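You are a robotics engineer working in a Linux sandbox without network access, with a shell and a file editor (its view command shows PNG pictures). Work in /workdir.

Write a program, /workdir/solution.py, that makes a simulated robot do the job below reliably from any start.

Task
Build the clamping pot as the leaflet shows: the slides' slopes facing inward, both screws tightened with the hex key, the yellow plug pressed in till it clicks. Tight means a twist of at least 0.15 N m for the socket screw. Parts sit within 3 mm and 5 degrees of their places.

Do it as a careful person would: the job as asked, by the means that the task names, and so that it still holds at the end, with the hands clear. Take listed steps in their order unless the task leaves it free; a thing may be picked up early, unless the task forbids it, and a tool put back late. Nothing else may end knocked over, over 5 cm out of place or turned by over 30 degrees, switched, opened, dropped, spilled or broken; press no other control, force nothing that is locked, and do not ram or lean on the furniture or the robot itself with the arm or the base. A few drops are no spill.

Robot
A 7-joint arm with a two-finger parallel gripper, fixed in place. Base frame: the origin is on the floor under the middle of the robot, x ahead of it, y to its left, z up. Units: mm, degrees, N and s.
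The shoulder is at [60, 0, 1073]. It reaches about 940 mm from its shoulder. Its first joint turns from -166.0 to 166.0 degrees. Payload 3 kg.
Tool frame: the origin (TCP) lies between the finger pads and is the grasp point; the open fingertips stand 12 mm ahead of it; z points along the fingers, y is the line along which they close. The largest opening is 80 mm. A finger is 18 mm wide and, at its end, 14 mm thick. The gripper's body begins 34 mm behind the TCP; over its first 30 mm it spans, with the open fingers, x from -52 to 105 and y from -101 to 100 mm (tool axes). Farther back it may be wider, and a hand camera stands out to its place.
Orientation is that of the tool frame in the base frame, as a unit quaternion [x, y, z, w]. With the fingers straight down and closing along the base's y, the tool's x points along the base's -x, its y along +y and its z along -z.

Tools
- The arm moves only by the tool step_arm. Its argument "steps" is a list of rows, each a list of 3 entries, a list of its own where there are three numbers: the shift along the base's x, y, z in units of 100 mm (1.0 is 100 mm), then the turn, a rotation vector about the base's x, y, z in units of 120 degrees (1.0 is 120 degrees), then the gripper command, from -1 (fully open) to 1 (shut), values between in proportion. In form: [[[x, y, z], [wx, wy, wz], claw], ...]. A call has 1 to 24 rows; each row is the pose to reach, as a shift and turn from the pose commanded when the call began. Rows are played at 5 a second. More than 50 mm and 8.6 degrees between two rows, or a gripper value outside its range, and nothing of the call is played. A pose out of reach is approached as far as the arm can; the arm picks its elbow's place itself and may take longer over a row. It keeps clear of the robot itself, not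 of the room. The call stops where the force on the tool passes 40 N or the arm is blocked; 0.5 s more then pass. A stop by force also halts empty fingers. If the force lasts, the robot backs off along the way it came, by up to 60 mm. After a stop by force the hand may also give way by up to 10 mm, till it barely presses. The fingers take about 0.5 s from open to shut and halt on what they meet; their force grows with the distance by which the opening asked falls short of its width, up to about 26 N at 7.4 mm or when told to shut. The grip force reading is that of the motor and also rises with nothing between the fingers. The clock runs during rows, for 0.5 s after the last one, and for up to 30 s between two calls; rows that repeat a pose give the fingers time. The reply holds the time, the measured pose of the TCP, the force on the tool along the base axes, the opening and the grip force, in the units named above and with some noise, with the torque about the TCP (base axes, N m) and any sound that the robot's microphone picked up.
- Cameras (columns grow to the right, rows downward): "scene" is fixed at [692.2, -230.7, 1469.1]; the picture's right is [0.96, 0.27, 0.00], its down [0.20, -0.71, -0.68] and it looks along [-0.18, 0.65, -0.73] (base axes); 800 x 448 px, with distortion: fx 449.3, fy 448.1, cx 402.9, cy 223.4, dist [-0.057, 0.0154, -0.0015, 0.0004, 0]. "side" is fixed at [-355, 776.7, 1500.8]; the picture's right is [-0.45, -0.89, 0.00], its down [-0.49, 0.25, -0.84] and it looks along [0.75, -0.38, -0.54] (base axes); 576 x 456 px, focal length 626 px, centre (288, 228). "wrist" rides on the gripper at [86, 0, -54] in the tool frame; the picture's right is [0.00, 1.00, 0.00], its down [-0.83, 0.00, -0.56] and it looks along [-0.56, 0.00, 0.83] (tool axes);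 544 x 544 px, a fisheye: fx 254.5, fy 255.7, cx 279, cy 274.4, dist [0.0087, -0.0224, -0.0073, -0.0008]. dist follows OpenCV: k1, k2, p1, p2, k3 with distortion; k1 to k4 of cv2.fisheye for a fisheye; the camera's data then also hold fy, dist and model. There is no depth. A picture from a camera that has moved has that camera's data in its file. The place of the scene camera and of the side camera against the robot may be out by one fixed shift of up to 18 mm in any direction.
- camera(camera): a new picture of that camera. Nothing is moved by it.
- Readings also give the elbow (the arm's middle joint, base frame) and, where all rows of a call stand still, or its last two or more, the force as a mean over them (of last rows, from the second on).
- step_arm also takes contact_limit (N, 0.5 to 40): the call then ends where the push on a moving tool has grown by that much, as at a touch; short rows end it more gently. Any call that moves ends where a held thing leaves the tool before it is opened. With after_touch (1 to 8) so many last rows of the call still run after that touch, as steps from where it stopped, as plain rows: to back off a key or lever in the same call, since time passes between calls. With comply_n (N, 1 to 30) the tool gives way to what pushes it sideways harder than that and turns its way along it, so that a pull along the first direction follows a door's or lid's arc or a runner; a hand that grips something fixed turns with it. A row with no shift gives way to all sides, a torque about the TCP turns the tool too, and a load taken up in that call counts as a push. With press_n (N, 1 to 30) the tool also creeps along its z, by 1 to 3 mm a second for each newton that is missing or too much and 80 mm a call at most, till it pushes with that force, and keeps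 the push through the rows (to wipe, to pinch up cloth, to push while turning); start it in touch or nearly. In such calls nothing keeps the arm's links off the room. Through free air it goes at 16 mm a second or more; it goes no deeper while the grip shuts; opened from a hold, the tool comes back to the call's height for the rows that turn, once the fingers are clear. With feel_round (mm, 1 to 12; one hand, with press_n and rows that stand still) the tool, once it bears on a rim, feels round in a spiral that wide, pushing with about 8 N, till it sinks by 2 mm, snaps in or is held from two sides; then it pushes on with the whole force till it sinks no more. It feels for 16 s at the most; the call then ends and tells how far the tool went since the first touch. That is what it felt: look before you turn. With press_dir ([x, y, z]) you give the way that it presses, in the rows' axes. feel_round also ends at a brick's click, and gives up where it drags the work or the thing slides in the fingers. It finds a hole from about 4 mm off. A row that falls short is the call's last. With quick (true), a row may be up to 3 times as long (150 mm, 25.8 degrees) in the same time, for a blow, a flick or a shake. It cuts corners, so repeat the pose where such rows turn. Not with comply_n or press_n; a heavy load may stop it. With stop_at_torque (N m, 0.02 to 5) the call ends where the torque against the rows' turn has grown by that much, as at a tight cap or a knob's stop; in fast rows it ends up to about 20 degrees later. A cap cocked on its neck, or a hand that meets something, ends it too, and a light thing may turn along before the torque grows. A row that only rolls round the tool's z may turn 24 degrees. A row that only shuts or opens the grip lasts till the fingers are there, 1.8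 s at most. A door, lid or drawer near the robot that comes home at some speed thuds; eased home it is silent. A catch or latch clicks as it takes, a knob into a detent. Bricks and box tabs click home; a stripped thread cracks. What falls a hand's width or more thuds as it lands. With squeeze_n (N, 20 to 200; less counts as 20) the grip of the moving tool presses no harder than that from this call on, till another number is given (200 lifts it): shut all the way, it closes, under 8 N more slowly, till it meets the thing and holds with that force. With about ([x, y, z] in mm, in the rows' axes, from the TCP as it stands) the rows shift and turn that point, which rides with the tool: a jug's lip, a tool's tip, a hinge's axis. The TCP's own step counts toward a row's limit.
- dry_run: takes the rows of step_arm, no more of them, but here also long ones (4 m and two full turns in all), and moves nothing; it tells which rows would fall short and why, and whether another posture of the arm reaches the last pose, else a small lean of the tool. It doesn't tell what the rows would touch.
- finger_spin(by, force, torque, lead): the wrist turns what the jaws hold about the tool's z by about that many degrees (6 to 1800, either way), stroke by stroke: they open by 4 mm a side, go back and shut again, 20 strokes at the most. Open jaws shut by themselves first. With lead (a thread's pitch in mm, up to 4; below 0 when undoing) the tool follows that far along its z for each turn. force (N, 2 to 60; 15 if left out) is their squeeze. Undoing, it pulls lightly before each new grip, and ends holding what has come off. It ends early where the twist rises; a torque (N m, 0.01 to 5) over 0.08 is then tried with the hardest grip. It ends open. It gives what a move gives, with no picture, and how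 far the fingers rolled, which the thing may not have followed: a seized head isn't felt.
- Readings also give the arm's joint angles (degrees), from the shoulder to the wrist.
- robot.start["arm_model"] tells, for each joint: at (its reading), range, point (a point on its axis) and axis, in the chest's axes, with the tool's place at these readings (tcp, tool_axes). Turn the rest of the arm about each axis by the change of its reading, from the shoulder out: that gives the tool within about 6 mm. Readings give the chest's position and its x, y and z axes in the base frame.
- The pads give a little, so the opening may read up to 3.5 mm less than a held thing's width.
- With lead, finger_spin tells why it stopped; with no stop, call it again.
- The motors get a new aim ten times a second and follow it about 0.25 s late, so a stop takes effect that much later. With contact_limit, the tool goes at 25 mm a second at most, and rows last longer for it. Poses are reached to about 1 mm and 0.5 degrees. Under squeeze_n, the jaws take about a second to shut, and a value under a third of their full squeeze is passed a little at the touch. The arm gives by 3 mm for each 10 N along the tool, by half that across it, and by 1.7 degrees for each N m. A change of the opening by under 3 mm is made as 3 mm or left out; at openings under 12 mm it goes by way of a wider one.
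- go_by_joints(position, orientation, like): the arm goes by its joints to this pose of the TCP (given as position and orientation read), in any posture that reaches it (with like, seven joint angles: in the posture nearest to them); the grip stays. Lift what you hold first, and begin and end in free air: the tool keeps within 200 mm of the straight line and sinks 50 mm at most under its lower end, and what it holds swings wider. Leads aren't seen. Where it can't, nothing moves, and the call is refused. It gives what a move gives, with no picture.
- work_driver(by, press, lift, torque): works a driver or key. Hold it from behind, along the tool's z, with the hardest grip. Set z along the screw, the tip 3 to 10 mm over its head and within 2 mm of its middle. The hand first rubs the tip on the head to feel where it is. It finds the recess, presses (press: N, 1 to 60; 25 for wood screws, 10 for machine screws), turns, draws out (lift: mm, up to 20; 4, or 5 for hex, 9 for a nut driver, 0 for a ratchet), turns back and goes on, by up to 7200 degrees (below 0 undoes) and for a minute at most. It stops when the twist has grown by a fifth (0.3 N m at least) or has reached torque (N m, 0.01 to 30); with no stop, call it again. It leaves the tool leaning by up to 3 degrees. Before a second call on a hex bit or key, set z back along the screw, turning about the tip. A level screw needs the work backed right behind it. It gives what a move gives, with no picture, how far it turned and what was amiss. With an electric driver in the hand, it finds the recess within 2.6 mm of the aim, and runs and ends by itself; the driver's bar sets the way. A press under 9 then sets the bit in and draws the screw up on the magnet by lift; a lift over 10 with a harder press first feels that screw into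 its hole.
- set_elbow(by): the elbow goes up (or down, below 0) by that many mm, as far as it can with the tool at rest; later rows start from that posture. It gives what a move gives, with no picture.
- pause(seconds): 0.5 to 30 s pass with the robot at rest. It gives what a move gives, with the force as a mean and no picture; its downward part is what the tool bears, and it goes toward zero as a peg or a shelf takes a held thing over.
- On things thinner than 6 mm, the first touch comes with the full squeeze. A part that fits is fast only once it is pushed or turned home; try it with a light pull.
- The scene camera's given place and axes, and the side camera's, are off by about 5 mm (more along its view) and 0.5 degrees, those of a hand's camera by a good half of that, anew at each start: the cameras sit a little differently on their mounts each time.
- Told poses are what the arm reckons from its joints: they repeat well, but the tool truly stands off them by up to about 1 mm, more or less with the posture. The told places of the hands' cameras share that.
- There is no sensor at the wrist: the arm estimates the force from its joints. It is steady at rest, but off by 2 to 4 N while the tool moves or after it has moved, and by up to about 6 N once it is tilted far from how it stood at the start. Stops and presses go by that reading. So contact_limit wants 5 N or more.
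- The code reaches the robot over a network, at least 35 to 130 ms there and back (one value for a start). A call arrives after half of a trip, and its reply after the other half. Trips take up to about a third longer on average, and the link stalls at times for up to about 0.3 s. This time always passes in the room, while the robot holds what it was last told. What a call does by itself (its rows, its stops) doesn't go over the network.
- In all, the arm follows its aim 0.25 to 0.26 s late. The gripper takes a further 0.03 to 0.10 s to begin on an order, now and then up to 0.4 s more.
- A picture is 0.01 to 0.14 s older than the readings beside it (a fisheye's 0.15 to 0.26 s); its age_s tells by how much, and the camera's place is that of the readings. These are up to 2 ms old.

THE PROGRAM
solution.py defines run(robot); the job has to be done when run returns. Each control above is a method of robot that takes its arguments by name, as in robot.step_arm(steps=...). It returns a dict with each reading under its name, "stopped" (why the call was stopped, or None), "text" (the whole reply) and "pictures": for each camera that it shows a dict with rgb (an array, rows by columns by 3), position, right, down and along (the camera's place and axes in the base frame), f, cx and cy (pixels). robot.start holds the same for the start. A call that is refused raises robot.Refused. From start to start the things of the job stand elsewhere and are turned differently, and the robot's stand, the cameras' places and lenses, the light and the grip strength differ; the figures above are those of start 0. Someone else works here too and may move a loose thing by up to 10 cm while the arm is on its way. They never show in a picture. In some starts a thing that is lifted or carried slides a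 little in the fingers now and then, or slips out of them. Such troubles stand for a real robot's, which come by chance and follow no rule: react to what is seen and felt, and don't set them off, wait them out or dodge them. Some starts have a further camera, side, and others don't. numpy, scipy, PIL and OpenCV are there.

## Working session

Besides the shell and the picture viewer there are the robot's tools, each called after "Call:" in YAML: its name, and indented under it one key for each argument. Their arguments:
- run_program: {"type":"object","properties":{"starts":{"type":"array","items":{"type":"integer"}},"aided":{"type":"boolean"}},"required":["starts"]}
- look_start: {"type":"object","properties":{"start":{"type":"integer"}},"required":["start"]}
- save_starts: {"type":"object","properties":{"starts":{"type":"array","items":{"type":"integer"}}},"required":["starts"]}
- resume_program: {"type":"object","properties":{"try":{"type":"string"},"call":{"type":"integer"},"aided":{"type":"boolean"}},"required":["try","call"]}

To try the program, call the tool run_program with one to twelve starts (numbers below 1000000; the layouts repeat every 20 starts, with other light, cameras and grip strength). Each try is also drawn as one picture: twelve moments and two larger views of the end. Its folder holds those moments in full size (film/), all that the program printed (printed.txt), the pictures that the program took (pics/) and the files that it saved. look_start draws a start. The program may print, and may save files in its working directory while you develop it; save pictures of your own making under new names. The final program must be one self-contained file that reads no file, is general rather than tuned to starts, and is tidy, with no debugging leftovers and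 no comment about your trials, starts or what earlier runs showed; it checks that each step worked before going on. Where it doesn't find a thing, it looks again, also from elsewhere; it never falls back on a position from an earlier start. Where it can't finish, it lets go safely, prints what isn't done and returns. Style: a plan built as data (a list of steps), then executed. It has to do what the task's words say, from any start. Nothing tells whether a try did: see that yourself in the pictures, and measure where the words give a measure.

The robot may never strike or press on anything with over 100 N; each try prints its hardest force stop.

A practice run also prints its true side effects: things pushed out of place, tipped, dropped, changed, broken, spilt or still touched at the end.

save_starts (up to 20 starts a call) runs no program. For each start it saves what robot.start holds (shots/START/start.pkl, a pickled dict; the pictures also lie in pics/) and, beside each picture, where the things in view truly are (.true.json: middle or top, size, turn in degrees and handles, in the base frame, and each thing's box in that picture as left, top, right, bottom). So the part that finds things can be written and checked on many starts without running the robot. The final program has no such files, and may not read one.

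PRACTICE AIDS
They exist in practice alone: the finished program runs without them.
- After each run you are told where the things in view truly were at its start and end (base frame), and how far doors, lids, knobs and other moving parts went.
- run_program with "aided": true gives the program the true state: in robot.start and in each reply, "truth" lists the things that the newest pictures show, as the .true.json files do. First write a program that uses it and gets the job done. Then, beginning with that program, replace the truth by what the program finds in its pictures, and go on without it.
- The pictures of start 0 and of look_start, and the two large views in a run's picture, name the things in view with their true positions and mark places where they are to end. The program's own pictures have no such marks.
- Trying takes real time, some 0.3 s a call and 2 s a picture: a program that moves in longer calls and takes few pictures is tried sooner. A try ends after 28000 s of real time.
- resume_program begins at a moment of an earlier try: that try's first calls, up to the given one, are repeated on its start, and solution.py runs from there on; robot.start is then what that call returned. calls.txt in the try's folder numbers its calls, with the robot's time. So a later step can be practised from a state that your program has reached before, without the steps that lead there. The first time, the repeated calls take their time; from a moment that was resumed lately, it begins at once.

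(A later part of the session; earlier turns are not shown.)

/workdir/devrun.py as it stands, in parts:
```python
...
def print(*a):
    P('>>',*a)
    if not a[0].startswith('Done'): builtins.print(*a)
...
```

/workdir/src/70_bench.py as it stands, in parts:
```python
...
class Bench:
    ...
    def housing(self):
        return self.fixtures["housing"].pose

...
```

Call:
run_program:
  starts: [171,172,173,175,176,177,178,179,180,181,182,183]

```text
start 171: the program ran to its end; ended at 1825 s after 1034 calls; force stops 1, the hardest at 40 N; side effects: none; picture: runs/036_start171/film.png
truly, at the start (base frame, mm): pot housing middle [430.0, 433.0, 762.0], turned -45.0 degrees; bronze slide middle [233.0, 530.0, 760.0], turned -45.0 degrees; die spring middle [274.0, 489.0, 760.0], turned 45.0 degrees; bronze slide middle [216.0, 588.0, 748.0], turned -131.0 degrees; die spring middle [310.0, 525.0, 760.0], turned 45.0 degrees; bronze slide middle [304.0, 601.0, 760.0], turned -45.0 degrees; die spring middle [345.0, 560.0, 760.0], turned 45.0 degrees; bronze slide middle [180.0, 516.0, 748.0], turned 102.0 degrees; die spring middle [381.0, 595.0, 760.0], turned 45.0 degrees; centre bush middle [520.0, 301.0, 779.0], turned -48.0 degrees; pot cover middle [617.0, 328.0, 780.0], turned -48.0 degrees; dowel pin middle [449.0, 245.0, 761.0], turned -48.0 degrees; dowel pin middle [426.0, 209.0, 755.0], turned -13.0 degrees; socket screw middle [482.0, 275.0, 763.0], turned -48.0 degrees; socket screw middle [509.0, 245.0, 763.0], turned -48.0 degrees; chip plug middle [517.0, 170.0, 766.0], turned -48.0 degrees
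truly, at the end (base frame, mm): pot housing middle [430.0, 433.0, 762.0], turned -45.0 degrees; bronze slide middle [412.0, 415.0, 785.0], turned -135.0 degrees; die spring middle [465.0, 399.0, 785.0], turned 45.0 degrees; bronze slide middle [449.0, 451.0, 785.0], turned 45.0 degrees; die spring middle [464.0, 467.0, 785.0], turned -45.0 degrees; bronze slide middle [449.0, 414.0, 785.0], turned -45.0 degrees; die spring middle [396.0, 400.0, 785.0], turned -45.0 degrees; bronze slide middle [411.0, 451.0, 785.0], turned 135.0 degrees; die spring middle [397.0, 467.0, 785.0], turned 45.0 degrees; centre bush middle [430.0, 433.0, 787.0], turned -40.0 degrees; pot cover middle [431.0, 433.0, 800.0], turned -45.0 degrees; dowel pin middle [476.0, 433.0, 787.0], turned 1.0 degrees; dowel pin middle [384.0, 433.0, 787.0], turned -55.0 degrees; socket screw middle [430.0, 479.0, 794.0], turned -164.0 degrees; socket screw middle [430.0, 387.0, 794.0], turned -77.0 degrees; chip plug middle [431.0, 433.0, 819.0], turned -19.0 degrees
Done: find the parts.
Done: put the bush into the bore.
Mishap: stopped in row 9: the held thing left the tool; the commanded pose is now the measured one.
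Done: free the hand.
Done: find the parts.
Mishap: stopped in row 15: the held thing left the tool; the commanded pose is now the measured one.
Done: free the hand.
Done: find the parts.
Done: put the slides into the channels, slopes inward.
Done: put the springs behind the slides.
Done: put the pins into the green holes.
Done: put the cover on the pins.
Done: put the screws into their holes.
Mishap: the key slipped out.
Done: free the hand.
Done: find the parts.
Done: tighten both screws with the hex key.
Done: put the key back.
Done: put the plug into the cover.
Done: press the plug in till it clicks.
Done: leave the key as it stood.

start 172: the program ran to its end; ended at 1832 s after 875 calls; force stops 0; side effects: none; picture: runs/036_start172/film.png
truly, at the start (base frame, mm): pot housing middle [529.0, 391.0, 762.0], turned -40.0 degrees; bronze slide middle [325.0, 532.0, 760.0], turned 150.0 degrees; die spring middle [382.0, 460.0, 760.0], turned 47.0 degrees; bronze slide middle [384.0, 558.0, 760.0], turned 53.0 degrees; die spring middle [416.0, 497.0, 760.0], turned 47.0 degrees; bronze slide middle [423.0, 599.0, 760.0], turned 131.0 degrees; die spring middle [450.0, 534.0, 760.0], turned 47.0 degrees; bronze slide middle [500.0, 627.0, 746.0], turned 50.0 degrees; die spring middle [484.0, 570.0, 760.0], turned 47.0 degrees; centre bush middle [631.0, 250.0, 779.0], turned -45.0 degrees; pot cover middle [727.0, 281.0, 780.0], turned -45.0 degrees; dowel pin middle [515.0, 199.0, 755.0], turned -73.0 degrees; dowel pin middle [655.0, 84.0, 755.0], turned -167.0 degrees; socket screw middle [588.0, 266.0, 745.0], turned 168.0 degrees; socket screw middle [622.0, 194.0, 763.0], turned -45.0 degrees; chip plug middle [635.0,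 119.0, 766.0], turned -45.0 degrees
truly, at the end (base frame, mm): pot housing middle [529.0, 391.0, 762.0], turned -40.0 degrees; bronze slide middle [508.0, 408.0, 785.0], turned 141.0 degrees; die spring middle [498.0, 354.0, 785.0], turned -40.0 degrees; bronze slide middle [548.0, 375.0, 785.0], turned -39.0 degrees; die spring middle [492.0, 422.0, 785.0], turned 51.0 degrees; bronze slide middle [545.0, 411.0, 785.0], turned 50.0 degrees; die spring middle [559.0, 427.0, 785.0], turned -40.0 degrees; bronze slide middle [512.0, 371.0, 785.0], turned -130.0 degrees; die spring middle [565.0, 361.0, 785.0], turned 51.0 degrees; centre bush middle [528.0, 391.0, 787.0], turned -39.0 degrees; pot cover middle [529.0, 391.0, 800.0], turned -40.0 degrees; dowel pin middle [483.0, 387.0, 787.0], turned -47.0 degrees; dowel pin middle [574.0, 395.0, 787.0], turned -114.0 degrees; socket screw middle [533.0, 345.0, 794.0], turned 153.0 degrees; socket screw middle [524.0, 437.0, 794.0], turned -56.0 degrees; chip plug middle [529.0, 391.0, 818.0], turned -30.0 degrees
Done: find the parts.
Done: put the bush into the bore.
Done: put the slides into the channels, slopes inward.
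Done: put the springs behind the slides.
Done: put the pins into the green holes.
Done: put the cover on the pins.
Done: put the screws into their holes.
Mishap: the key has swung in the fingers.
Done: free the hand.
Done: tighten both screws with the hex key.
Done: put the key back.
Done: put the plug into the cover.
Done: press the plug in till it clicks.
Done: leave the key as it stood.

start 173: the program ran to its end; ended at 2650 s after 1022 calls; force stops 0; side effects: none; picture: runs/036_start173/film.png
truly, at the start (base frame, mm): pot housing middle [384.0, 447.0, 762.0], turned 51.0 degrees; bronze slide middle [205.0, 565.0, 760.0], turned 161.0 degrees; die spring middle [238.0, 528.0, 760.0], turned 46.0 degrees; bronze slide middle [247.0, 606.0, 760.0], turned 9.0 degrees; die spring middle [272.0, 564.0, 760.0], turned 46.0 degrees; bronze slide middle [265.0, 640.0, 760.0], turned -44.0 degrees; die spring middle [307.0, 600.0, 760.0], turned 46.0 degrees; bronze slide middle [331.0, 714.0, 748.0], turned -76.0 degrees; die spring middle [342.0, 636.0, 760.0], turned 46.0 degrees; centre bush middle [490.0, 320.0, 779.0], turned -45.0 degrees; pot cover middle [586.0, 352.0, 780.0], turned -45.0 degrees; dowel pin middle [423.0, 317.0, 755.0], turned -55.0 degrees; dowel pin middle [450.0, 233.0, 761.0], turned -45.0 degrees; socket screw middle [453.0, 293.0, 763.0], turned -45.0 degrees; socket screw middle [636.0, 270.0, 745.0], turned -71.0 degrees; chip plug middle [494.0, 189.0, 766.0], turned -45.0 degrees
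truly, at the end (base frame, mm): pot housing middle [384.0, 448.0, 762.0], turned 51.0 degrees; bronze slide middle [400.0, 468.0, 785.0], turned 51.0 degrees; die spring middle [354.0, 410.0, 785.0], turned -39.0 degrees; bronze slide middle [404.0, 431.0, 785.0], turned -39.0 degrees; die spring middle [347.0, 478.0, 785.0], turned 50.0 degrees; bronze slide middle [367.0, 427.0, 785.0], turned -129.0 degrees; die spring middle [421.0, 417.0, 785.0], turned 52.0 degrees; bronze slide middle [364.0, 464.0, 785.0], turned 140.0 degrees; die spring middle [414.0, 486.0, 785.0], turned -40.0 degrees; centre bush middle [384.0, 447.0, 787.0], turned -32.0 degrees; pot cover middle [384.0, 447.0, 800.0], turned 51.0 degrees; dowel pin middle [379.0, 493.0, 787.0], turned -95.0 degrees; dowel pin middle [388.0, 402.0, 787.0], turned 9.0 degrees; socket screw middle [338.0, 443.0, 794.0], turned -115.0 degrees; socket screw middle [430.0, 452.0, 794.0], turned -88.0 degrees; chip plug middle [384.0, 447.0, 818.0], turned 0.0 degrees
Done: find the parts.
Done: put the bush into the bore.
Done: put the slides into the channels, slopes inward.
Done: put the springs behind the slides.
Done: put the pins into the green holes.
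Done: put the cover on the pins.
Done: put the screws into their holes.
Mishap: the key did not get the screw tight.
Done: free the hand.
Mishap: the key slipped out.
Done: free the hand.
Done: find the parts.
Mishap: the key did not get the screw tight.
Done: free the hand.
Done: tighten both screws with the hex key.
Done: put the key back.
Done: put the plug into the cover.
Done: press the plug in till it clicks.
Done: leave the key as it stood.

start 175: the program ran to its end; ended at 2068 s after 975 calls; force stops 0; side effects: none; picture: runs/036_start175/film.png
truly, at the start (base frame, mm): pot housing middle [462.0, 526.0, 762.0], turned -57.0 degrees; bronze slide middle [293.0, 636.0, 760.0], turned -55.0 degrees; die spring middle [328.0, 614.0, 760.0], turned 54.0 degrees; bronze slide middle [293.0, 699.0, 760.0], turned 173.0 degrees; die spring middle [358.0, 655.0, 760.0], turned 54.0 degrees; bronze slide middle [340.0, 729.0, 760.0], turned -36.0 degrees; die spring middle [387.0, 695.0, 760.0], turned 54.0 degrees; bronze slide middle [369.0, 770.0, 760.0], turned -36.0 degrees; die spring middle [416.0, 736.0, 760.0], turned 54.0 degrees; centre bush middle [561.0, 391.0, 779.0], turned -45.0 degrees; pot cover middle [656.0, 423.0, 780.0], turned -45.0 degrees; dowel pin middle [451.0, 345.0, 755.0], turned 105.0 degrees; dowel pin middle [471.0, 300.0, 755.0], turned -172.0 degrees; socket screw middle [523.0, 363.0, 763.0], turned -45.0 degrees; socket screw middle [667.0, 291.0, 745.0], turned -3.0 degrees; chip plug middle [564.0, 260.0, 766.0], turned -45.0 degrees
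truly, at the end (base frame, mm): pot housing middle [462.0, 526.0, 762.0], turned -57.0 degrees; bronze slide middle [477.0, 505.0, 785.0], turned -57.0 degrees; die spring middle [423.0, 501.0, 785.0], turned -56.0 degrees; bronze slide middle [448.0, 548.0, 785.0], turned 123.0 degrees; die spring middle [436.0, 566.0, 785.0], turned 33.0 degrees; bronze slide middle [441.0, 512.0, 785.0], turned -146.0 degrees; die spring middle [502.0, 553.0, 785.0], turned -57.0 degrees; bronze slide middle [484.0, 541.0, 785.0], turned 33.0 degrees; die spring middle [489.0, 487.0, 785.0], turned -147.0 degrees; centre bush middle [463.0, 526.0, 787.0], turned -37.0 degrees; pot cover middle [463.0, 526.0, 800.0], turned -57.0 degrees; dowel pin middle [508.0, 517.0, 787.0], turned -51.0 degrees; dowel pin middle [417.0, 535.0, 787.0], turned 130.0 degrees; socket screw middle [472.0, 571.0, 794.0], turned -160.0 degrees; socket screw middle [453.0, 481.0, 794.0], turned 43.0 degrees; chip plug middle [463.0, 526.0, 819.0], turned -12.0 degrees
Done: find the parts.
Done: put the bush into the bore.
Mishap: the slide slipped out.
Done: free the hand.
Done: find the parts.
Done: put the slides into the channels, slopes inward.
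Done: put the springs behind the slides.
Done: put the pins into the green holes.
Done: put the cover on the pins.
Mishap: stopped in row 20: the held thing left the tool; the commanded pose is now the measured one.
Done: free the hand.
Done: find the parts.
Done: put the screws into their holes.
Mishap: the key did not get the screw tight.
Done: free the hand.
Mishap: the key has swung in the fingers.
Done: free the hand.
Done: tighten both screws with the hex key.
Done: put the key back.
Done: put the plug into the cover.
Done: press the plug in till it clicks.
Done: leave the key as it stood.

start 176: the program ran to its end; ended at 1445 s after 763 calls; force stops 0; side effects: none; picture: runs/036_start176/film.png
truly, at the start (base frame, mm): pot housing middle [597.0, 448.0, 762.0], turned 57.0 degrees; bronze slide middle [384.0, 580.0, 760.0], turned -80.0 degrees; die spring middle [427.0, 515.0, 760.0], turned 43.0 degrees; bronze slide middle [424.0, 592.0, 760.0], turned -46.0 degrees; die spring middle [464.0, 550.0, 760.0], turned 43.0 degrees; bronze slide middle [460.0, 626.0, 760.0], turned -46.0 degrees; die spring middle [500.0, 584.0, 760.0], turned 43.0 degrees; bronze slide middle [479.0, 691.0, 760.0], turned 68.0 degrees; die spring middle [536.0, 619.0, 760.0], turned 43.0 degrees; centre bush middle [667.0, 285.0, 779.0], turned -45.0 degrees; pot cover middle [762.0, 317.0, 780.0], turned -45.0 degrees; dowel pin middle [620.0, 301.0, 755.0], turned -90.0 degrees; dowel pin middle [553.0, 223.0, 755.0], turned 54.0 degrees; socket screw middle [629.0, 257.0, 763.0], turned -45.0 degrees; socket screw middle [658.0, 229.0, 763.0], turned -45.0 degrees; chip plug middle [676.0, 96.0, 754.0], turned 33.0 degrees
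truly, at the end (base frame, mm): pot housing middle [597.0, 448.0, 762.0], turned 57.0 degrees; bronze slide middle [575.0, 463.0, 785.0], turned 146.0 degrees; die spring middle [570.0, 409.0, 785.0], turned -34.0 degrees; bronze slide middle [618.0, 434.0, 785.0], turned -33.0 degrees; die spring middle [636.0, 422.0, 785.0], turned 57.0 degrees; bronze slide middle [582.0, 426.0, 785.0], turned -124.0 degrees; die spring middle [623.0, 488.0, 785.0], turned -33.0 degrees; bronze slide middle [611.0, 470.0, 785.0], turned 56.0 degrees; die spring middle [557.0, 474.0, 785.0], turned 57.0 degrees; centre bush middle [596.0, 448.0, 787.0], turned -33.0 degrees; pot cover middle [596.0, 449.0, 800.0], turned 56.0 degrees; dowel pin middle [587.0, 493.0, 787.0], turned -130.0 degrees; dowel pin middle [606.0, 403.0, 787.0], turned 135.0 degrees; socket screw middle [552.0, 439.0, 794.0], turned 133.0 degrees; socket screw middle [642.0, 457.0, 794.0], turned -115.0 degrees; chip plug middle [596.0, 449.0, 818.0], turned 2.0 degrees
Done: find the parts.
Done: put the bush into the bore.
Done: put the slides into the channels, slopes inward.
Done: put the springs behind the slides.
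Done: put the pins into the green holes.
Done: put the cover on the pins.
Done: put the screws into their holes.
Mishap: the key did not get the screw tight.
Done: free the hand.
Done: tighten both screws with the hex key.
Done: put the key back.
Done: put the plug into the cover.
Done: press the plug in till it clicks.
Done: leave the key as it stood.

start 177: the program ran to its end; ended at 1904 s after 811 calls; force stops 0; side effects: none; picture: runs/036_start177/film.png
truly, at the start (base frame, mm): pot housing middle [567.0, 418.0, 762.0], turned -57.0 degrees; bronze slide middle [465.0, 634.0, 760.0], turned 154.0 degrees; die spring middle [416.0, 489.0, 760.0], turned 45.0 degrees; bronze slide middle [369.0, 525.0, 760.0], turned 107.0 degrees; die spring middle [451.0, 525.0, 760.0], turned 45.0 degrees; bronze slide middle [446.0, 601.0, 760.0], turned -45.0 degrees; die spring middle [487.0, 560.0, 760.0], turned 45.0 degrees; bronze slide middle [373.0, 610.0, 751.0], turned -47.0 degrees; die spring middle [522.0, 595.0, 760.0], turned 45.0 degrees; centre bush middle [667.0, 285.0, 779.0], turned -45.0 degrees; pot cover middle [762.0, 317.0, 780.0], turned -45.0 degrees; dowel pin middle [603.0, 165.0, 755.0], turned -57.0 degrees; dowel pin middle [634.0, 140.0, 755.0], turned -127.0 degrees; socket screw middle [629.0, 257.0, 763.0], turned -45.0 degrees; socket screw middle [730.0, 154.0, 745.0], turned -17.0 degrees; chip plug middle [670.0, 154.0, 766.0], turned -45.0 degrees
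truly, at the end (base frame, mm): pot housing middle [567.0, 418.0, 762.0], turned -57.0 degrees; bronze slide middle [553.0, 440.0, 785.0], turned 123.0 degrees; die spring middle [541.0, 458.0, 785.0], turned 33.0 degrees; bronze slide middle [589.0, 432.0, 785.0], turned 34.0 degrees; die spring middle [593.0, 378.0, 785.0], turned 33.0 degrees; bronze slide middle [545.0, 404.0, 785.0], turned -147.0 degrees; die spring middle [527.0, 392.0, 785.0], turned -57.0 degrees; bronze slide middle [581.0, 396.0, 785.0], turned -57.0 degrees; die spring middle [607.0, 444.0, 785.0], turned -57.0 degrees; centre bush middle [567.0, 418.0, 787.0], turned -45.0 degrees; pot cover middle [567.0, 418.0, 800.0], turned -57.0 degrees; dowel pin middle [612.0, 408.0, 787.0], turned 64.0 degrees; dowel pin middle [522.0, 428.0, 787.0], turned 173.0 degrees; socket screw middle [577.0, 463.0, 794.0], turned -68.0 degrees; socket screw middle [558.0, 373.0, 794.0], turned 146.0 degrees; chip plug middle [567.0, 418.0, 818.0], turned -29.0 degrees
Done: find the parts.
Done: put the bush into the bore.
Done: put the slides into the channels, slopes inward.
Done: put the springs behind the slides.
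Done: put the pins into the green holes.
Done: put the cover on the pins.
Done: put the screws into their holes.
Done: tighten both screws with the hex key.
Done: put the key back.
Done: put the plug into the cover.
Done: press the plug in till it clicks.
Done: leave the key as it stood.

start 178: the program ran to its end; ended at 2463 s after 1253 calls; force stops 0; side effects: none; picture: runs/036_start178/film.png
truly, at the start (base frame, mm): pot housing middle [559.0, 486.0, 762.0], turned 148.0 degrees; bronze slide middle [336.0, 555.0, 760.0], turned 135.0 degrees; die spring middle [384.0, 552.0, 760.0], turned 56.0 degrees; bronze slide middle [361.0, 613.0, 760.0], turned -89.0 degrees; die spring middle [412.0, 594.0, 760.0], turned 56.0 degrees; bronze slide middle [392.0, 668.0, 760.0], turned -34.0 degrees; die spring middle [440.0, 635.0, 760.0], turned 56.0 degrees; bronze slide middle [444.0, 705.0, 760.0], turned -101.0 degrees; die spring middle [468.0, 677.0, 760.0], turned 56.0 degrees; centre bush middle [632.0, 320.0, 779.0], turned -45.0 degrees; pot cover middle [727.0, 352.0, 780.0], turned -45.0 degrees; dowel pin middle [552.0, 298.0, 755.0], turned 131.0 degrees; dowel pin middle [586.0, 341.0, 755.0], turned -110.0 degrees; socket screw middle [651.0, 399.0, 745.0], turned -26.0 degrees; socket screw middle [803.0, 284.0, 745.0], turned -53.0 degrees; chip plug middle [571.0, 181.0, 749.0], turned -145.0 degrees
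truly, at the end (base frame, mm): pot housing middle [559.0, 486.0, 762.0], turned 148.0 degrees; bronze slide middle [573.0, 508.0, 785.0], turned 58.0 degrees; die spring middle [519.0, 511.0, 785.0], turned 57.0 degrees; bronze slide middle [581.0, 472.0, 785.0], turned -33.0 degrees; die spring middle [600.0, 461.0, 785.0], turned 58.0 degrees; bronze slide middle [537.0, 500.0, 785.0], turned 147.0 degrees; die spring middle [584.0, 526.0, 785.0], turned -32.0 degrees; bronze slide middle [546.0, 463.0, 785.0], turned -123.0 degrees; die spring middle [534.0, 444.0, 785.0], turned -32.0 degrees; centre bush middle [559.0, 485.0, 787.0], turned 54.0 degrees; pot cover middle [559.0, 485.0, 800.0], turned -32.0 degrees; dowel pin middle [604.0, 496.0, 787.0], turned 2.0 degrees; dowel pin middle [515.0, 475.0, 787.0], turned -53.0 degrees; socket screw middle [570.0, 441.0, 794.0], turned 82.0 degrees; socket screw middle [549.0, 531.0, 794.0], turned -2.0 degrees; chip plug middle [559.0, 485.0, 818.0], turned -133.0 degrees
Done: find the parts.
Done: put the bush into the bore.
Done: put the slides into the channels, slopes inward.
Done: put the springs behind the slides.
Done: put the pins into the green holes.
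Done: put the cover on the pins.
Mishap: the camera lost sight of the screw.
Done: free the hand.
Mishap: no screw could be taken.
Done: free the hand.
Done: find the parts.
Mishap: no screw could be taken.
Done: free the hand.
Done: find the parts.
Mishap: no screw could be taken.
Done: free the hand.
Done: find the parts.
Mishap: no screw could be taken.
Done: free the hand.
Done: find the parts.
Done: put the screws into their holes.
Done: tighten both screws with the hex key.
Done: put the key back.
Done: put the plug into the cover.
Done: press the plug in till it clicks.
Done: leave the key as it stood.

start 179: the program ran to its end; ended at 1538 s after 801 calls; force stops 0; side effects: none; picture: runs/036_start179/film.png
truly, at the start (base frame, mm): pot housing middle [485.0, 411.0, 762.0], turned -49.0 degrees; bronze slide middle [308.0, 599.0, 748.0], turned -142.0 degrees; die spring middle [348.0, 482.0, 760.0], turned 46.0 degrees; bronze slide middle [344.0, 546.0, 760.0], turned -127.0 degrees; die spring middle [383.0, 518.0, 760.0], turned 46.0 degrees; bronze slide middle [333.0, 619.0, 748.0], turned 77.0 degrees; die spring middle [418.0, 554.0, 760.0], turned 46.0 degrees; bronze slide middle [402.0, 688.0, 748.0], turned -33.0 degrees; die spring middle [452.0, 590.0, 760.0], turned 46.0 degrees; centre bush middle [596.0, 285.0, 779.0], turned -45.0 degrees; pot cover middle [692.0, 317.0, 780.0], turned -45.0 degrees; dowel pin middle [575.0, 329.0, 755.0], turned -80.0 degrees; dowel pin middle [544.0, 295.0, 755.0], turned -44.0 degrees; socket screw middle [559.0, 257.0, 763.0], turned -45.0 degrees; socket screw middle [761.0, 249.0, 745.0], turned -157.0 degrees; chip plug middle [600.0, 154.0, 766.0], turned -45.0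 degrees
truly, at the end (base frame, mm): pot housing middle [485.0, 411.0, 762.0], turned -49.0 degrees; bronze slide middle [467.0, 430.0, 785.0], turned 131.0 degrees; die spring middle [516.0, 375.0, 785.0], turned 41.0 degrees; bronze slide middle [465.0, 393.0, 785.0], turned -139.0 degrees; die spring middle [520.0, 442.0, 785.0], turned -48.0 degrees; bronze slide middle [505.0, 428.0, 785.0], turned 42.0 degrees; die spring middle [453.0, 446.0, 785.0], turned 41.0 degrees; bronze slide middle [502.0, 391.0, 785.0], turned -49.0 degrees; die spring middle [449.0, 379.0, 785.0], turned -49.0 degrees; centre bush middle [485.0, 411.0, 787.0], turned -37.0 degrees; pot cover middle [485.0, 411.0, 800.0], turned -49.0 degrees; dowel pin middle [531.0, 408.0, 787.0], turned 143.0 degrees; dowel pin middle [439.0, 414.0, 787.0], turned 3.0 degrees; socket screw middle [488.0, 456.0, 794.0], turned -164.0 degrees; socket screw middle [482.0, 365.0, 794.0], turned -177.0 degrees; chip plug middle [485.0, 411.0, 818.0], turned -31.0 degrees
Done: find the parts.
Done: put the bush into the bore.
Done: put the slides into the channels, slopes inward.
Done: put the springs behind the slides.
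Done: put the pins into the green holes.
Done: put the cover on the pins.
Done: put the screws into their holes.
Done: tighten both screws with the hex key.
Done: put the key back.
Done: put the plug into the cover.
Done: press the plug in till it clicks.
Done: leave the key as it stood.

start 180: the program ran to its end; ended at 1611 s after 779 calls; force stops 0; side effects: none; picture: runs/036_start180/film.png
truly, at the start (base frame, mm): pot housing middle [621.0, 444.0, 762.0], turned -44.0 degrees; bronze slide middle [428.0, 595.0, 760.0], turned -149.0 degrees; die spring middle [387.0, 491.0, 760.0], turned 28.0 degrees; bronze slide middle [385.0, 585.0, 760.0], turned -141.0 degrees; die spring middle [431.0, 515.0, 760.0], turned 28.0 degrees; bronze slide middle [456.0, 621.0, 760.0], turned -96.0 degrees; die spring middle [475.0, 539.0, 760.0], turned 28.0 degrees; bronze slide middle [518.0, 617.0, 760.0], turned 63.0 degrees; die spring middle [519.0, 563.0, 760.0], turned 28.0 degrees; centre bush middle [667.0, 285.0, 779.0], turned -45.0 degrees; pot cover middle [762.0, 317.0, 780.0], turned -45.0 degrees; dowel pin middle [624.0, 304.0, 755.0], turned 97.0 degrees; dowel pin middle [627.0, 198.0, 761.0], turned -45.0 degrees; socket screw middle [626.0, 143.0, 745.0], turned 132.0 degrees; socket screw middle [658.0, 229.0, 763.0], turned -45.0 degrees; chip plug middle [669.0, 85.0, 749.0], turned -130.0 degrees
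truly, at the end (base frame, mm): pot housing middle [621.0, 444.0, 762.0], turned -44.0 degrees; bronze slide middle [639.0, 427.0, 785.0], turned -44.0 degrees; die spring middle [654.0, 478.0, 785.0], turned -44.0 degrees; bronze slide middle [602.0, 462.0, 785.0], turned 136.0 degrees; die spring middle [587.0, 477.0, 785.0], turned 46.0 degrees; bronze slide middle [603.0, 425.0, 785.0], turned -134.0 degrees; die spring middle [655.0, 411.0, 785.0], turned 46.0 degrees; bronze slide middle [639.0, 462.0, 785.0], turned 46.0 degrees; die spring middle [588.0, 410.0, 785.0], turned -44.0 degrees; centre bush middle [621.0, 444.0, 787.0], turned -44.0 degrees; pot cover middle [621.0, 444.0, 800.0], turned -44.0 degrees; dowel pin middle [667.0, 445.0, 787.0], turned -33.0 degrees; dowel pin middle [575.0, 443.0, 787.0], turned -75.0 degrees; socket screw middle [622.0, 398.0, 794.0], turned 147.0 degrees; socket screw middle [620.0, 490.0, 794.0], turned -54.0 degrees; chip plug middle [621.0, 444.0, 819.0], turned -114.0 degrees
Done: find the parts.
Done: put the bush into the bore.
Done: put the slides into the channels, slopes inward.
Done: put the springs behind the slides.
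Done: put the pins into the green holes.
Done: put the cover on the pins.
Done: put the screws into their holes.
Mishap: the key has swung in the fingers.
Done: free the hand.
Done: tighten both screws with the hex key.
Done: put the key back.
Done: put the plug into the cover.
Done: press the plug in till it clicks.
Done: leave the key as it stood.

start 181: the program ran to its end; ended at 1869 s after 1062 calls; force stops 0; side effects: none; picture: runs/036_start181/film.png
truly, at the start (base frame, mm): pot housing middle [569.0, 396.0, 762.0], turned -44.0 degrees; bronze slide middle [399.0, 607.0, 760.0], turned -44.0 degrees; die spring middle [394.0, 462.0, 760.0], turned 47.0 degrees; bronze slide middle [340.0, 571.0, 748.0], turned 41.0 degrees; die spring middle [428.0, 499.0, 760.0], turned 47.0 degrees; bronze slide middle [419.0, 575.0, 760.0], turned -43.0 degrees; die spring middle [462.0, 536.0, 760.0], turned 47.0 degrees; bronze slide middle [510.0, 509.0, 748.0], turned 61.0 degrees; die spring middle [495.0, 572.0, 760.0], turned 47.0 degrees; centre bush middle [631.0, 249.0, 779.0], turned -45.0 degrees; pot cover middle [727.0, 281.0, 780.0], turned -45.0 degrees; dowel pin middle [651.0, 329.0, 755.0], turned 143.0 degrees; dowel pin middle [590.0, 56.0, 755.0], turned 175.0 degrees; socket screw middle [522.0, 197.0, 745.0], turned 51.0 degrees; socket screw middle [798.0, 227.0, 745.0], turned -73.0 degrees; chip plug middle [635.0, 119.0, 766.0], turned -45.0 degrees
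truly, at the end (base frame, mm): pot housing middle [569.0, 396.0, 762.0], turned -44.0 degrees; bronze slide middle [587.0, 378.0, 785.0], turned -44.0 degrees; die spring middle [535.0, 362.0, 786.0], turned 136.0 degrees; bronze slide middle [587.0, 414.0, 785.0], turned 46.0 degrees; die spring middle [535.0, 429.0, 785.0], turned 46.0 degrees; bronze slide middle [551.0, 377.0, 785.0], turned -135.0 degrees; die spring middle [602.0, 362.0, 785.0], turned 46.0 degrees; bronze slide middle [550.0, 414.0, 785.0], turned 136.0 degrees; die spring middle [602.0, 429.0, 785.0], turned 136.0 degrees; centre bush middle [569.0, 396.0, 787.0], turned -44.0 degrees; pot cover middle [569.0, 395.0, 800.0], turned -44.0 degrees; dowel pin middle [615.0, 396.0, 787.0], turned 12.0 degrees; dowel pin middle [523.0, 395.0, 787.0], turned 125.0 degrees; socket screw middle [568.0, 442.0, 794.0], turned 0.0 degrees; socket screw middle [570.0, 350.0, 794.0], turned 82.0 degrees; chip plug middle [569.0, 395.0, 818.0], turned -18.0 degrees
Done: find the parts.
Done: put the bush into the bore.
Mishap: no slide could be taken.
Done: free the hand.
Done: find the parts.
Done: put the slides into the channels, slopes inward.
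Done: put the springs behind the slides.
Done: put the pins into the green holes.
Done: put the cover on the pins.
Mishap: no screw could be taken.
Done: free the hand.
Done: find the parts.
Mishap: stopped in row 11: the held thing left the tool; the commanded pose is now the measured one.
Done: free the hand.
Done: find the parts.
Done: put the screws into their holes.
Done: tighten both screws with the hex key.
Done: put the key back.
Done: put the plug into the cover.
Done: press the plug in till it clicks.
Done: leave the key as it stood.

start 182: the program ran to its end; ended at 1438 s after 777 calls; force stops 0; side effects: none; picture: runs/036_start182/film.png
truly, at the start (base frame, mm): pot housing middle [548.0, 380.0, 762.0], turned 130.0 degrees; bronze slide middle [401.0, 556.0, 760.0], turned -43.0 degrees; die spring middle [396.0, 460.0, 760.0], turned 52.0 degrees; bronze slide middle [363.0, 490.0, 760.0], turned -72.0 degrees; die spring middle [427.0, 500.0, 760.0], turned 52.0 degrees; bronze slide middle [337.0, 533.0, 760.0], turned -142.0 degrees; die spring middle [457.0, 539.0, 760.0], turned 52.0 degrees; bronze slide middle [463.0, 658.0, 748.0], turned -34.0 degrees; die spring middle [488.0, 579.0, 760.0], turned 52.0 degrees; centre bush middle [630.0, 259.0, 779.0], turned -44.0 degrees; pot cover middle [725.0, 292.0, 780.0], turned -44.0 degrees; dowel pin middle [562.0, 199.0, 761.0], turned -44.0 degrees; dowel pin middle [549.0, 235.0, 755.0], turned -127.0 degrees; socket screw middle [593.0, 231.0, 763.0], turned -44.0 degrees; socket screw middle [621.0, 203.0, 763.0], turned -44.0 degrees; chip plug middle [635.0, 128.0, 766.0], turned -44.0 degrees
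truly, at the end (base frame, mm): pot housing middle [548.0, 380.0, 762.0], turned 130.0 degrees; bronze slide middle [532.0, 400.0, 785.0], turned 130.0 degrees; die spring middle [512.0, 349.0, 785.0], turned -50.0 degrees; bronze slide middle [528.0, 363.0, 785.0], turned -140.0 degrees; die spring middle [585.0, 410.0, 785.0], turned -50.0 degrees; bronze slide middle [565.0, 360.0, 785.0], turned -50.0 degrees; die spring middle [579.0, 344.0, 785.0], turned 40.0 degrees; bronze slide middle [568.0, 397.0, 785.0], turned 40.0 degrees; die spring middle [517.0, 416.0, 785.0], turned -140.0 degrees; centre bush middle [548.0, 380.0, 787.0], turned -35.0 degrees; pot cover middle [548.0, 380.0, 800.0], turned -50.0 degrees; dowel pin middle [594.0, 376.0, 787.0], turned 97.0 degrees; socket screw middle [544.0, 334.0, 794.0], turned -95.0 degrees; socket screw middle [552.0, 426.0, 794.0], turned -61.0 degrees; chip plug middle [548.0, 380.0, 818.0], turned -1.0 degrees; orange hex key middle [673.0, 167.0, 799.0], turned -134.0 degrees
Done: find the parts.
Done: put the bush into the bore.
Done: put the slides into the channels, slopes inward.
Done: put the springs behind the slides.
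Done: put the pins into the green holes.
Done: put the cover on the pins.
Done: put the screws into their holes.
Done: tighten both screws with the hex key.
Done: put the key back.
Done: put the plug into the cover.
Done: press the plug in till it clicks.
Done: leave the key as it stood.

start 183: the program ran to its end; ended at 1850 s after 896 calls; force stops 0; side effects: none; picture: runs/036_start183/film.png
truly, at the start (base frame, mm): pot housing middle [528.0, 511.0, 762.0], turned -45.0 degrees; bronze slide middle [319.0, 694.0, 748.0], turned 129.0 degrees; die spring middle [356.0, 558.0, 760.0], turned 45.0 degrees; bronze slide middle [343.0, 615.0, 760.0], turned -171.0 degrees; die spring middle [392.0, 594.0, 760.0], turned 45.0 degrees; bronze slide middle [384.0, 648.0, 760.0], turned 141.0 degrees; die spring middle [427.0, 629.0, 760.0], turned 45.0 degrees; bronze slide middle [388.0, 762.0, 746.0], turned 84.0 degrees; die spring middle [462.0, 665.0, 760.0], turned 45.0 degrees; centre bush middle [596.0, 356.0, 779.0], turned -45.0 degrees; pot cover middle [692.0, 387.0, 780.0], turned -45.0 degrees; dowel pin middle [540.0, 227.0, 755.0], turned 171.0 degrees; dowel pin middle [581.0, 403.0, 755.0], turned -8.0 degrees; socket screw middle [591.0, 137.0, 745.0], turned -161.0 degrees; socket screw middle [718.0, 282.0, 745.0], turned -20.0 degrees; chip plug middle [600.0, 225.0, 766.0], turned -45.0 degrees
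truly, at the end (base frame, mm): pot housing middle [528.0, 511.0, 762.0], turned -45.0 degrees; bronze slide middle [546.0, 492.0, 785.0], turned -45.0 degrees; die spring middle [561.0, 545.0, 785.0], turned -47.0 degrees; bronze slide middle [509.0, 492.0, 785.0], turned -135.0 degrees; die spring middle [494.0, 477.0, 785.0], turned -45.0 degrees; bronze slide middle [546.0, 529.0, 785.0], turned 45.0 degrees; die spring middle [494.0, 544.0, 785.0], turned 44.0 degrees; bronze slide middle [509.0, 529.0, 785.0], turned 134.0 degrees; die spring middle [561.0, 477.0, 785.0], turned 45.0 degrees; centre bush middle [527.0, 511.0, 787.0], turned 36.0 degrees; pot cover middle [527.0, 511.0, 800.0], turned -45.0 degrees; dowel pin middle [481.0, 511.0, 787.0], turned 123.0 degrees; dowel pin middle [573.0, 511.0, 787.0], turned -146.0 degrees; socket screw middle [528.0, 465.0, 794.0], turned -100.0 degrees; socket screw middle [528.0, 557.0, 794.0], turned 158.0 degrees; chip plug middle [527.0, 511.0, 818.0], turned -13.0 degrees
Done: find the parts.
Done: put the bush into the bore.
Done: put the slides into the channels, slopes inward.
Done: put the springs behind the slides.
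Done: put the pins into the green holes.
Done: put the cover on the pins.
Done: put the screws into their holes.
Done: tighten both screws with the hex key.
Done: put the key back.
Done: put the plug into the cover.
Done: press the plug in till it clicks.
Done: leave the key as it stood.
```

View /workdir/runs/036_start171/film.png

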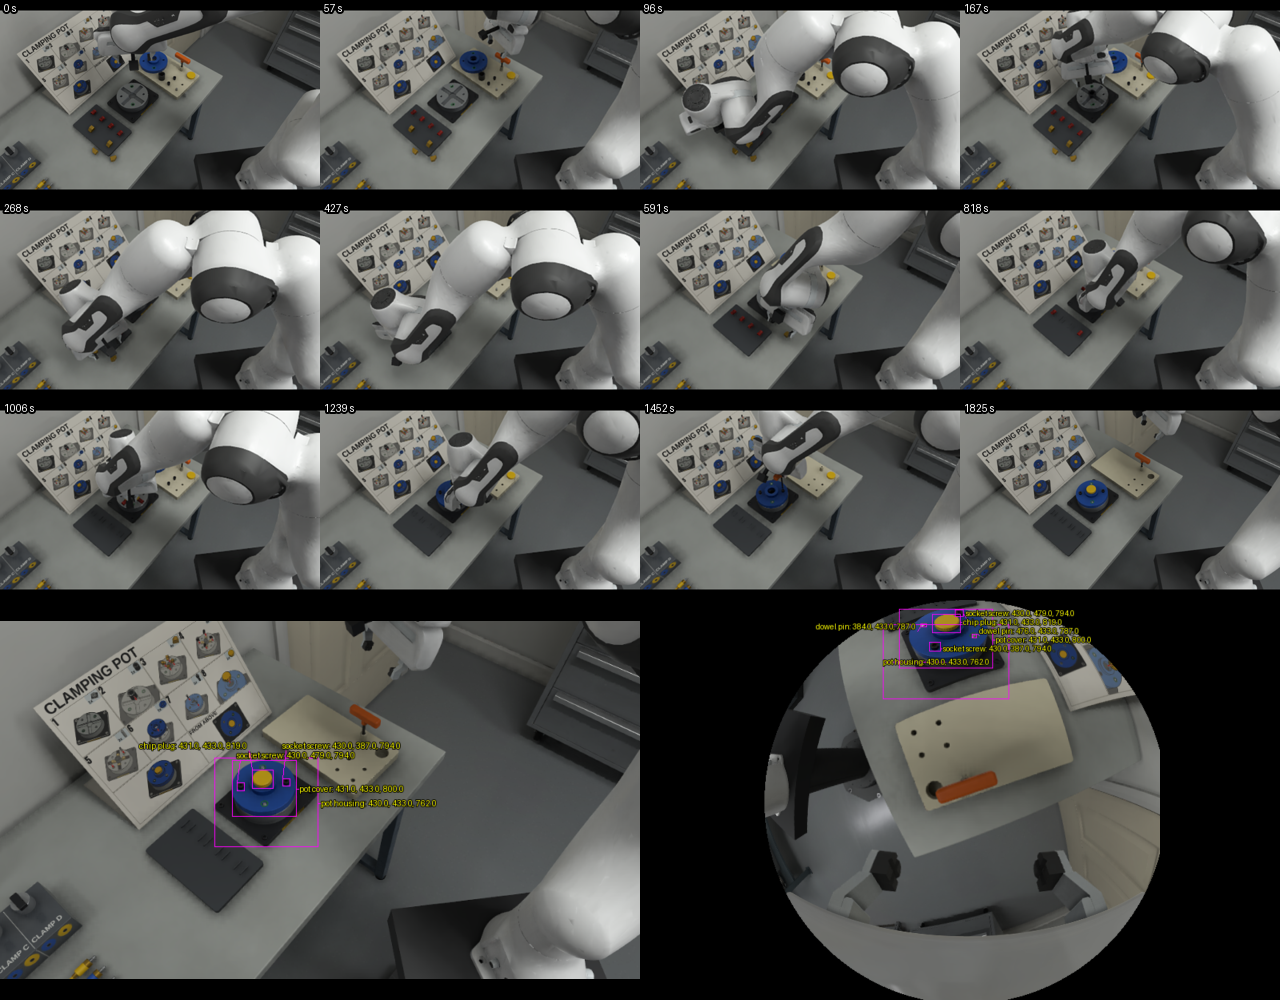

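View /workdir/runs/036_start173/film.png

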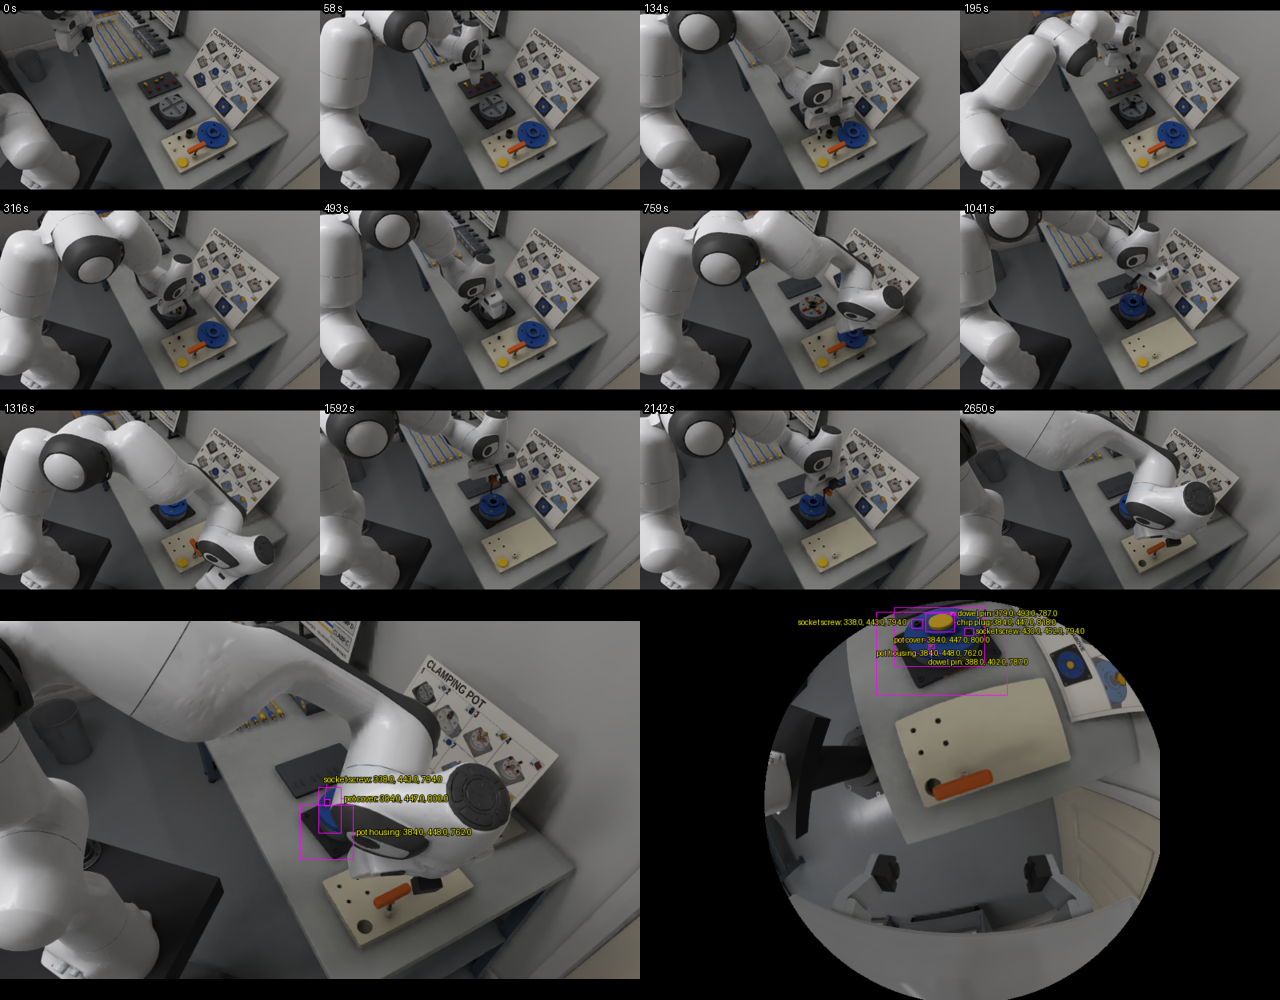

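```bash
cd /workdir; cp cand_036.py good_036.py; ls runs/036_start171 | head; grep -c work_driver runs/036_start*/calls.txt
```

```text
calls.txt
film
film.png
pics
printed.txt
solution.py
runs/036_start171/calls.txt:7
runs/036_start172/calls.txt:10
runs/036_start173/calls.txt:19
runs/036_start175/calls.txt:11
runs/036_start176/calls.txt:8
runs/036_start177/calls.txt:12
runs/036_start178/calls.txt:10
runs/036_start179/calls.txt:6
runs/036_start180/calls.txt:9
runs/036_start181/calls.txt:6
runs/036_start182/calls.txt:7
runs/036_start183/calls.txt:9
```

```bash
cd /workdir; ls runs/036_start171/film | head -30; cat > /tmp/chk.py <<'E'
import numpy as np
# housing(x,y,yaw), slides (x,y,yaw), springs (x,y,yaw), bush, cover(x,y,yaw), plug
D={171:((430,433,-45),[(412,415,-135),(449,451,45),(449,414,-45),(411,451,135)],[(465,399,45),(464,467,-45),(396,400,-45),(397,467,45)],(430,433),(431,433,-45),(431,433)),
172:((529,391,-40),[(508,408,141),(548,375,-39),(545,411,50),(512,371,-130)],[(498,354,-40),(492,422,51),(559,427,-40),(565,361,51)],(528,391),(529,391,-40),(529,391)),
173:((384,448,51),[(400,468,51),(404,431,-39),(367,427,-129),(364,464,140)],[(354,410,-39),(347,478,50),(421,417,52),(414,486,-40)],(384,447),(384,447,51),(384,447)),
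175:((462,526,-57),[(477,505,-57),(448,548,123),(441,512,-146),(484,541,33)],[(423,501,-56),(436,566,33),(502,553,-57),(489,487,-147)],(463,526),(463,526,-57),(463,526)),
176:((597,448,57),[(575,463,146),(618,434,-33),(582,426,-124),(611,470,56)],[(570,409,-34),(636,422,57),(623,488,-33),(557,474,57)],(596,448),(596,449,56),(596,449)),
177:((567,418,-57),[(553,440,123),(589,432,34),(545,404,-147),(581,396,-57)],[(541,458,33),(593,378,33),(527,392,-57),(607,444,-57)],(567,418),(567,418,-57),(567,418)),
178:((559,486,148),[(573,508,58),(581,472,-33),(537,500,147),(546,463,-123)],[(519,511,57),(600,461,58),(584,526,-32),(534,444,-32)],(559,485),(559,485,-32),(559,485)),
179:((485,411,-49),[(467,430,131),(465,393,-139),(505,428,42),(502,391,-49)],[(516,375,41),(520,442,-48),(453,446,41),(449,379,-49)],(485,411),(485,411,-49),(485,411)),
180:((621,444,-44),[(639,427,-44),(602,462,136),(603,425,-134),(639,462,46)],[(654,478,-44),(587,477,46),(655,411,46),(588,410,-44)],(621,444),(621,444,-44),(621,444)),
181:((569,396,-44),[(587,378,-44),(587,414,46),(551,377,-135),(550,414,136)],[(535,362,136),(535,429,46),(602,362,46),(602,429,136)],(569,396),(569,395,-44),(569,395)),
182:((548,380,130),[(532,400,130),(528,363,-140),(565,360,-50),(568,397,40)],[(512,349,-50),(585,410,-50),(579,344,40),(517,416,-140)],(548,380),(548,380,-50),(548,380)),
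183:((528,511,-45),[(546,492,-45),(509,492,-135),(546,529,45),(509,529,134)],[(561,545,-47),(494,477,-45),(494,544,44),(561,477,45)],(527,511),(527,511,-45),(527,511))}
w=lambda a,p=360:(a+p/2)%p-p/2
for s,(h,sl,sp,b,c,p) in D.items():
    H=np.array(h[:2]); dp=[];da=[]
    for parts,r,per,off in ((sl,25.9,360,0),(sp,47.9,180,90)):
        for x,y,yaw in parts:
            v=np.array([x,y])-H; a=np.degrees(np.arctan2(v[1],v[0])); ch=h[2]+90*round((a-h[2])/90)
            dp.append(np.linalg.norm(v-r*np.array([np.cos(np.radians(ch)),np.sin(np.radians(ch))]))); da.append(abs(w(yaw-ch-off,per)))
    dp+=[np.linalg.norm(np.array(q[:2])-H) for q in (b,c,p)]; da.append(abs(w(c[2]-h[2],180)))
    print(s,'worst %.1f mm %.0f deg'%(max(dp),max(da)))
E
python3 /tmp/chk.py; grep -n "work_driver" runs/036_start173/calls.txt | head -30
```

```text
00_0s.png
01_57s.png
02_96s.png
03_167s.png
04_268s.png
05_427s.png
06_591s.png
07_818s.png
08_1006s.png
09_1239s.png
10_1452s.png
11_1825s.png
171 worst 1.1 mm 0 deg
172 worst 1.2 mm 1 deg
173 worst 1.1 mm 1 deg
175 worst 1.6 mm 1 deg
176 worst 1.5 mm 1 deg
177 worst 0.3 mm 1 deg
178 worst 1.4 mm 1 deg
179 worst 1.3 mm 1 deg
180 worst 1.2 mm 0 deg
181 worst 1.6 mm 1 deg
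182 worst 0.8 mm 0 deg
183 worst 1.0 mm 2 deg
668:668 1041.4 s work_driver
674:674 1113.9 s work_driver
680:680 1185.7 s work_driver
806:806 1432.6 s work_driver
812:812 1504.5 s work_driver
818:818 1584.6 s work_driver
825:825 1654.6 s work_driver
832:832 1730.5 s work_driver
838:838 1803.2 s work_driver
844:844 1876.1 s work_driver
882:882 2002.6 s work_driver
888:888 2074.6 s work_driver
894:894 2141.7 s work_driver
901:901 2223.0 s work_driver
908:908 2289.7 s work_driver
915:915 2363.4 s work_driver
921:921 2433.5 s work_driver
927:927 2489.6 s work_driver
934:934 2513.5 s work_driver
```

```bash
cd /workdir; cp -r src src_036; echo "exec(open('/workdir/devrun.py').read())" > solution.py; ls resume.json 2>&1
```

```text
ls: cannot access 'resume.json': No such file or directory
```

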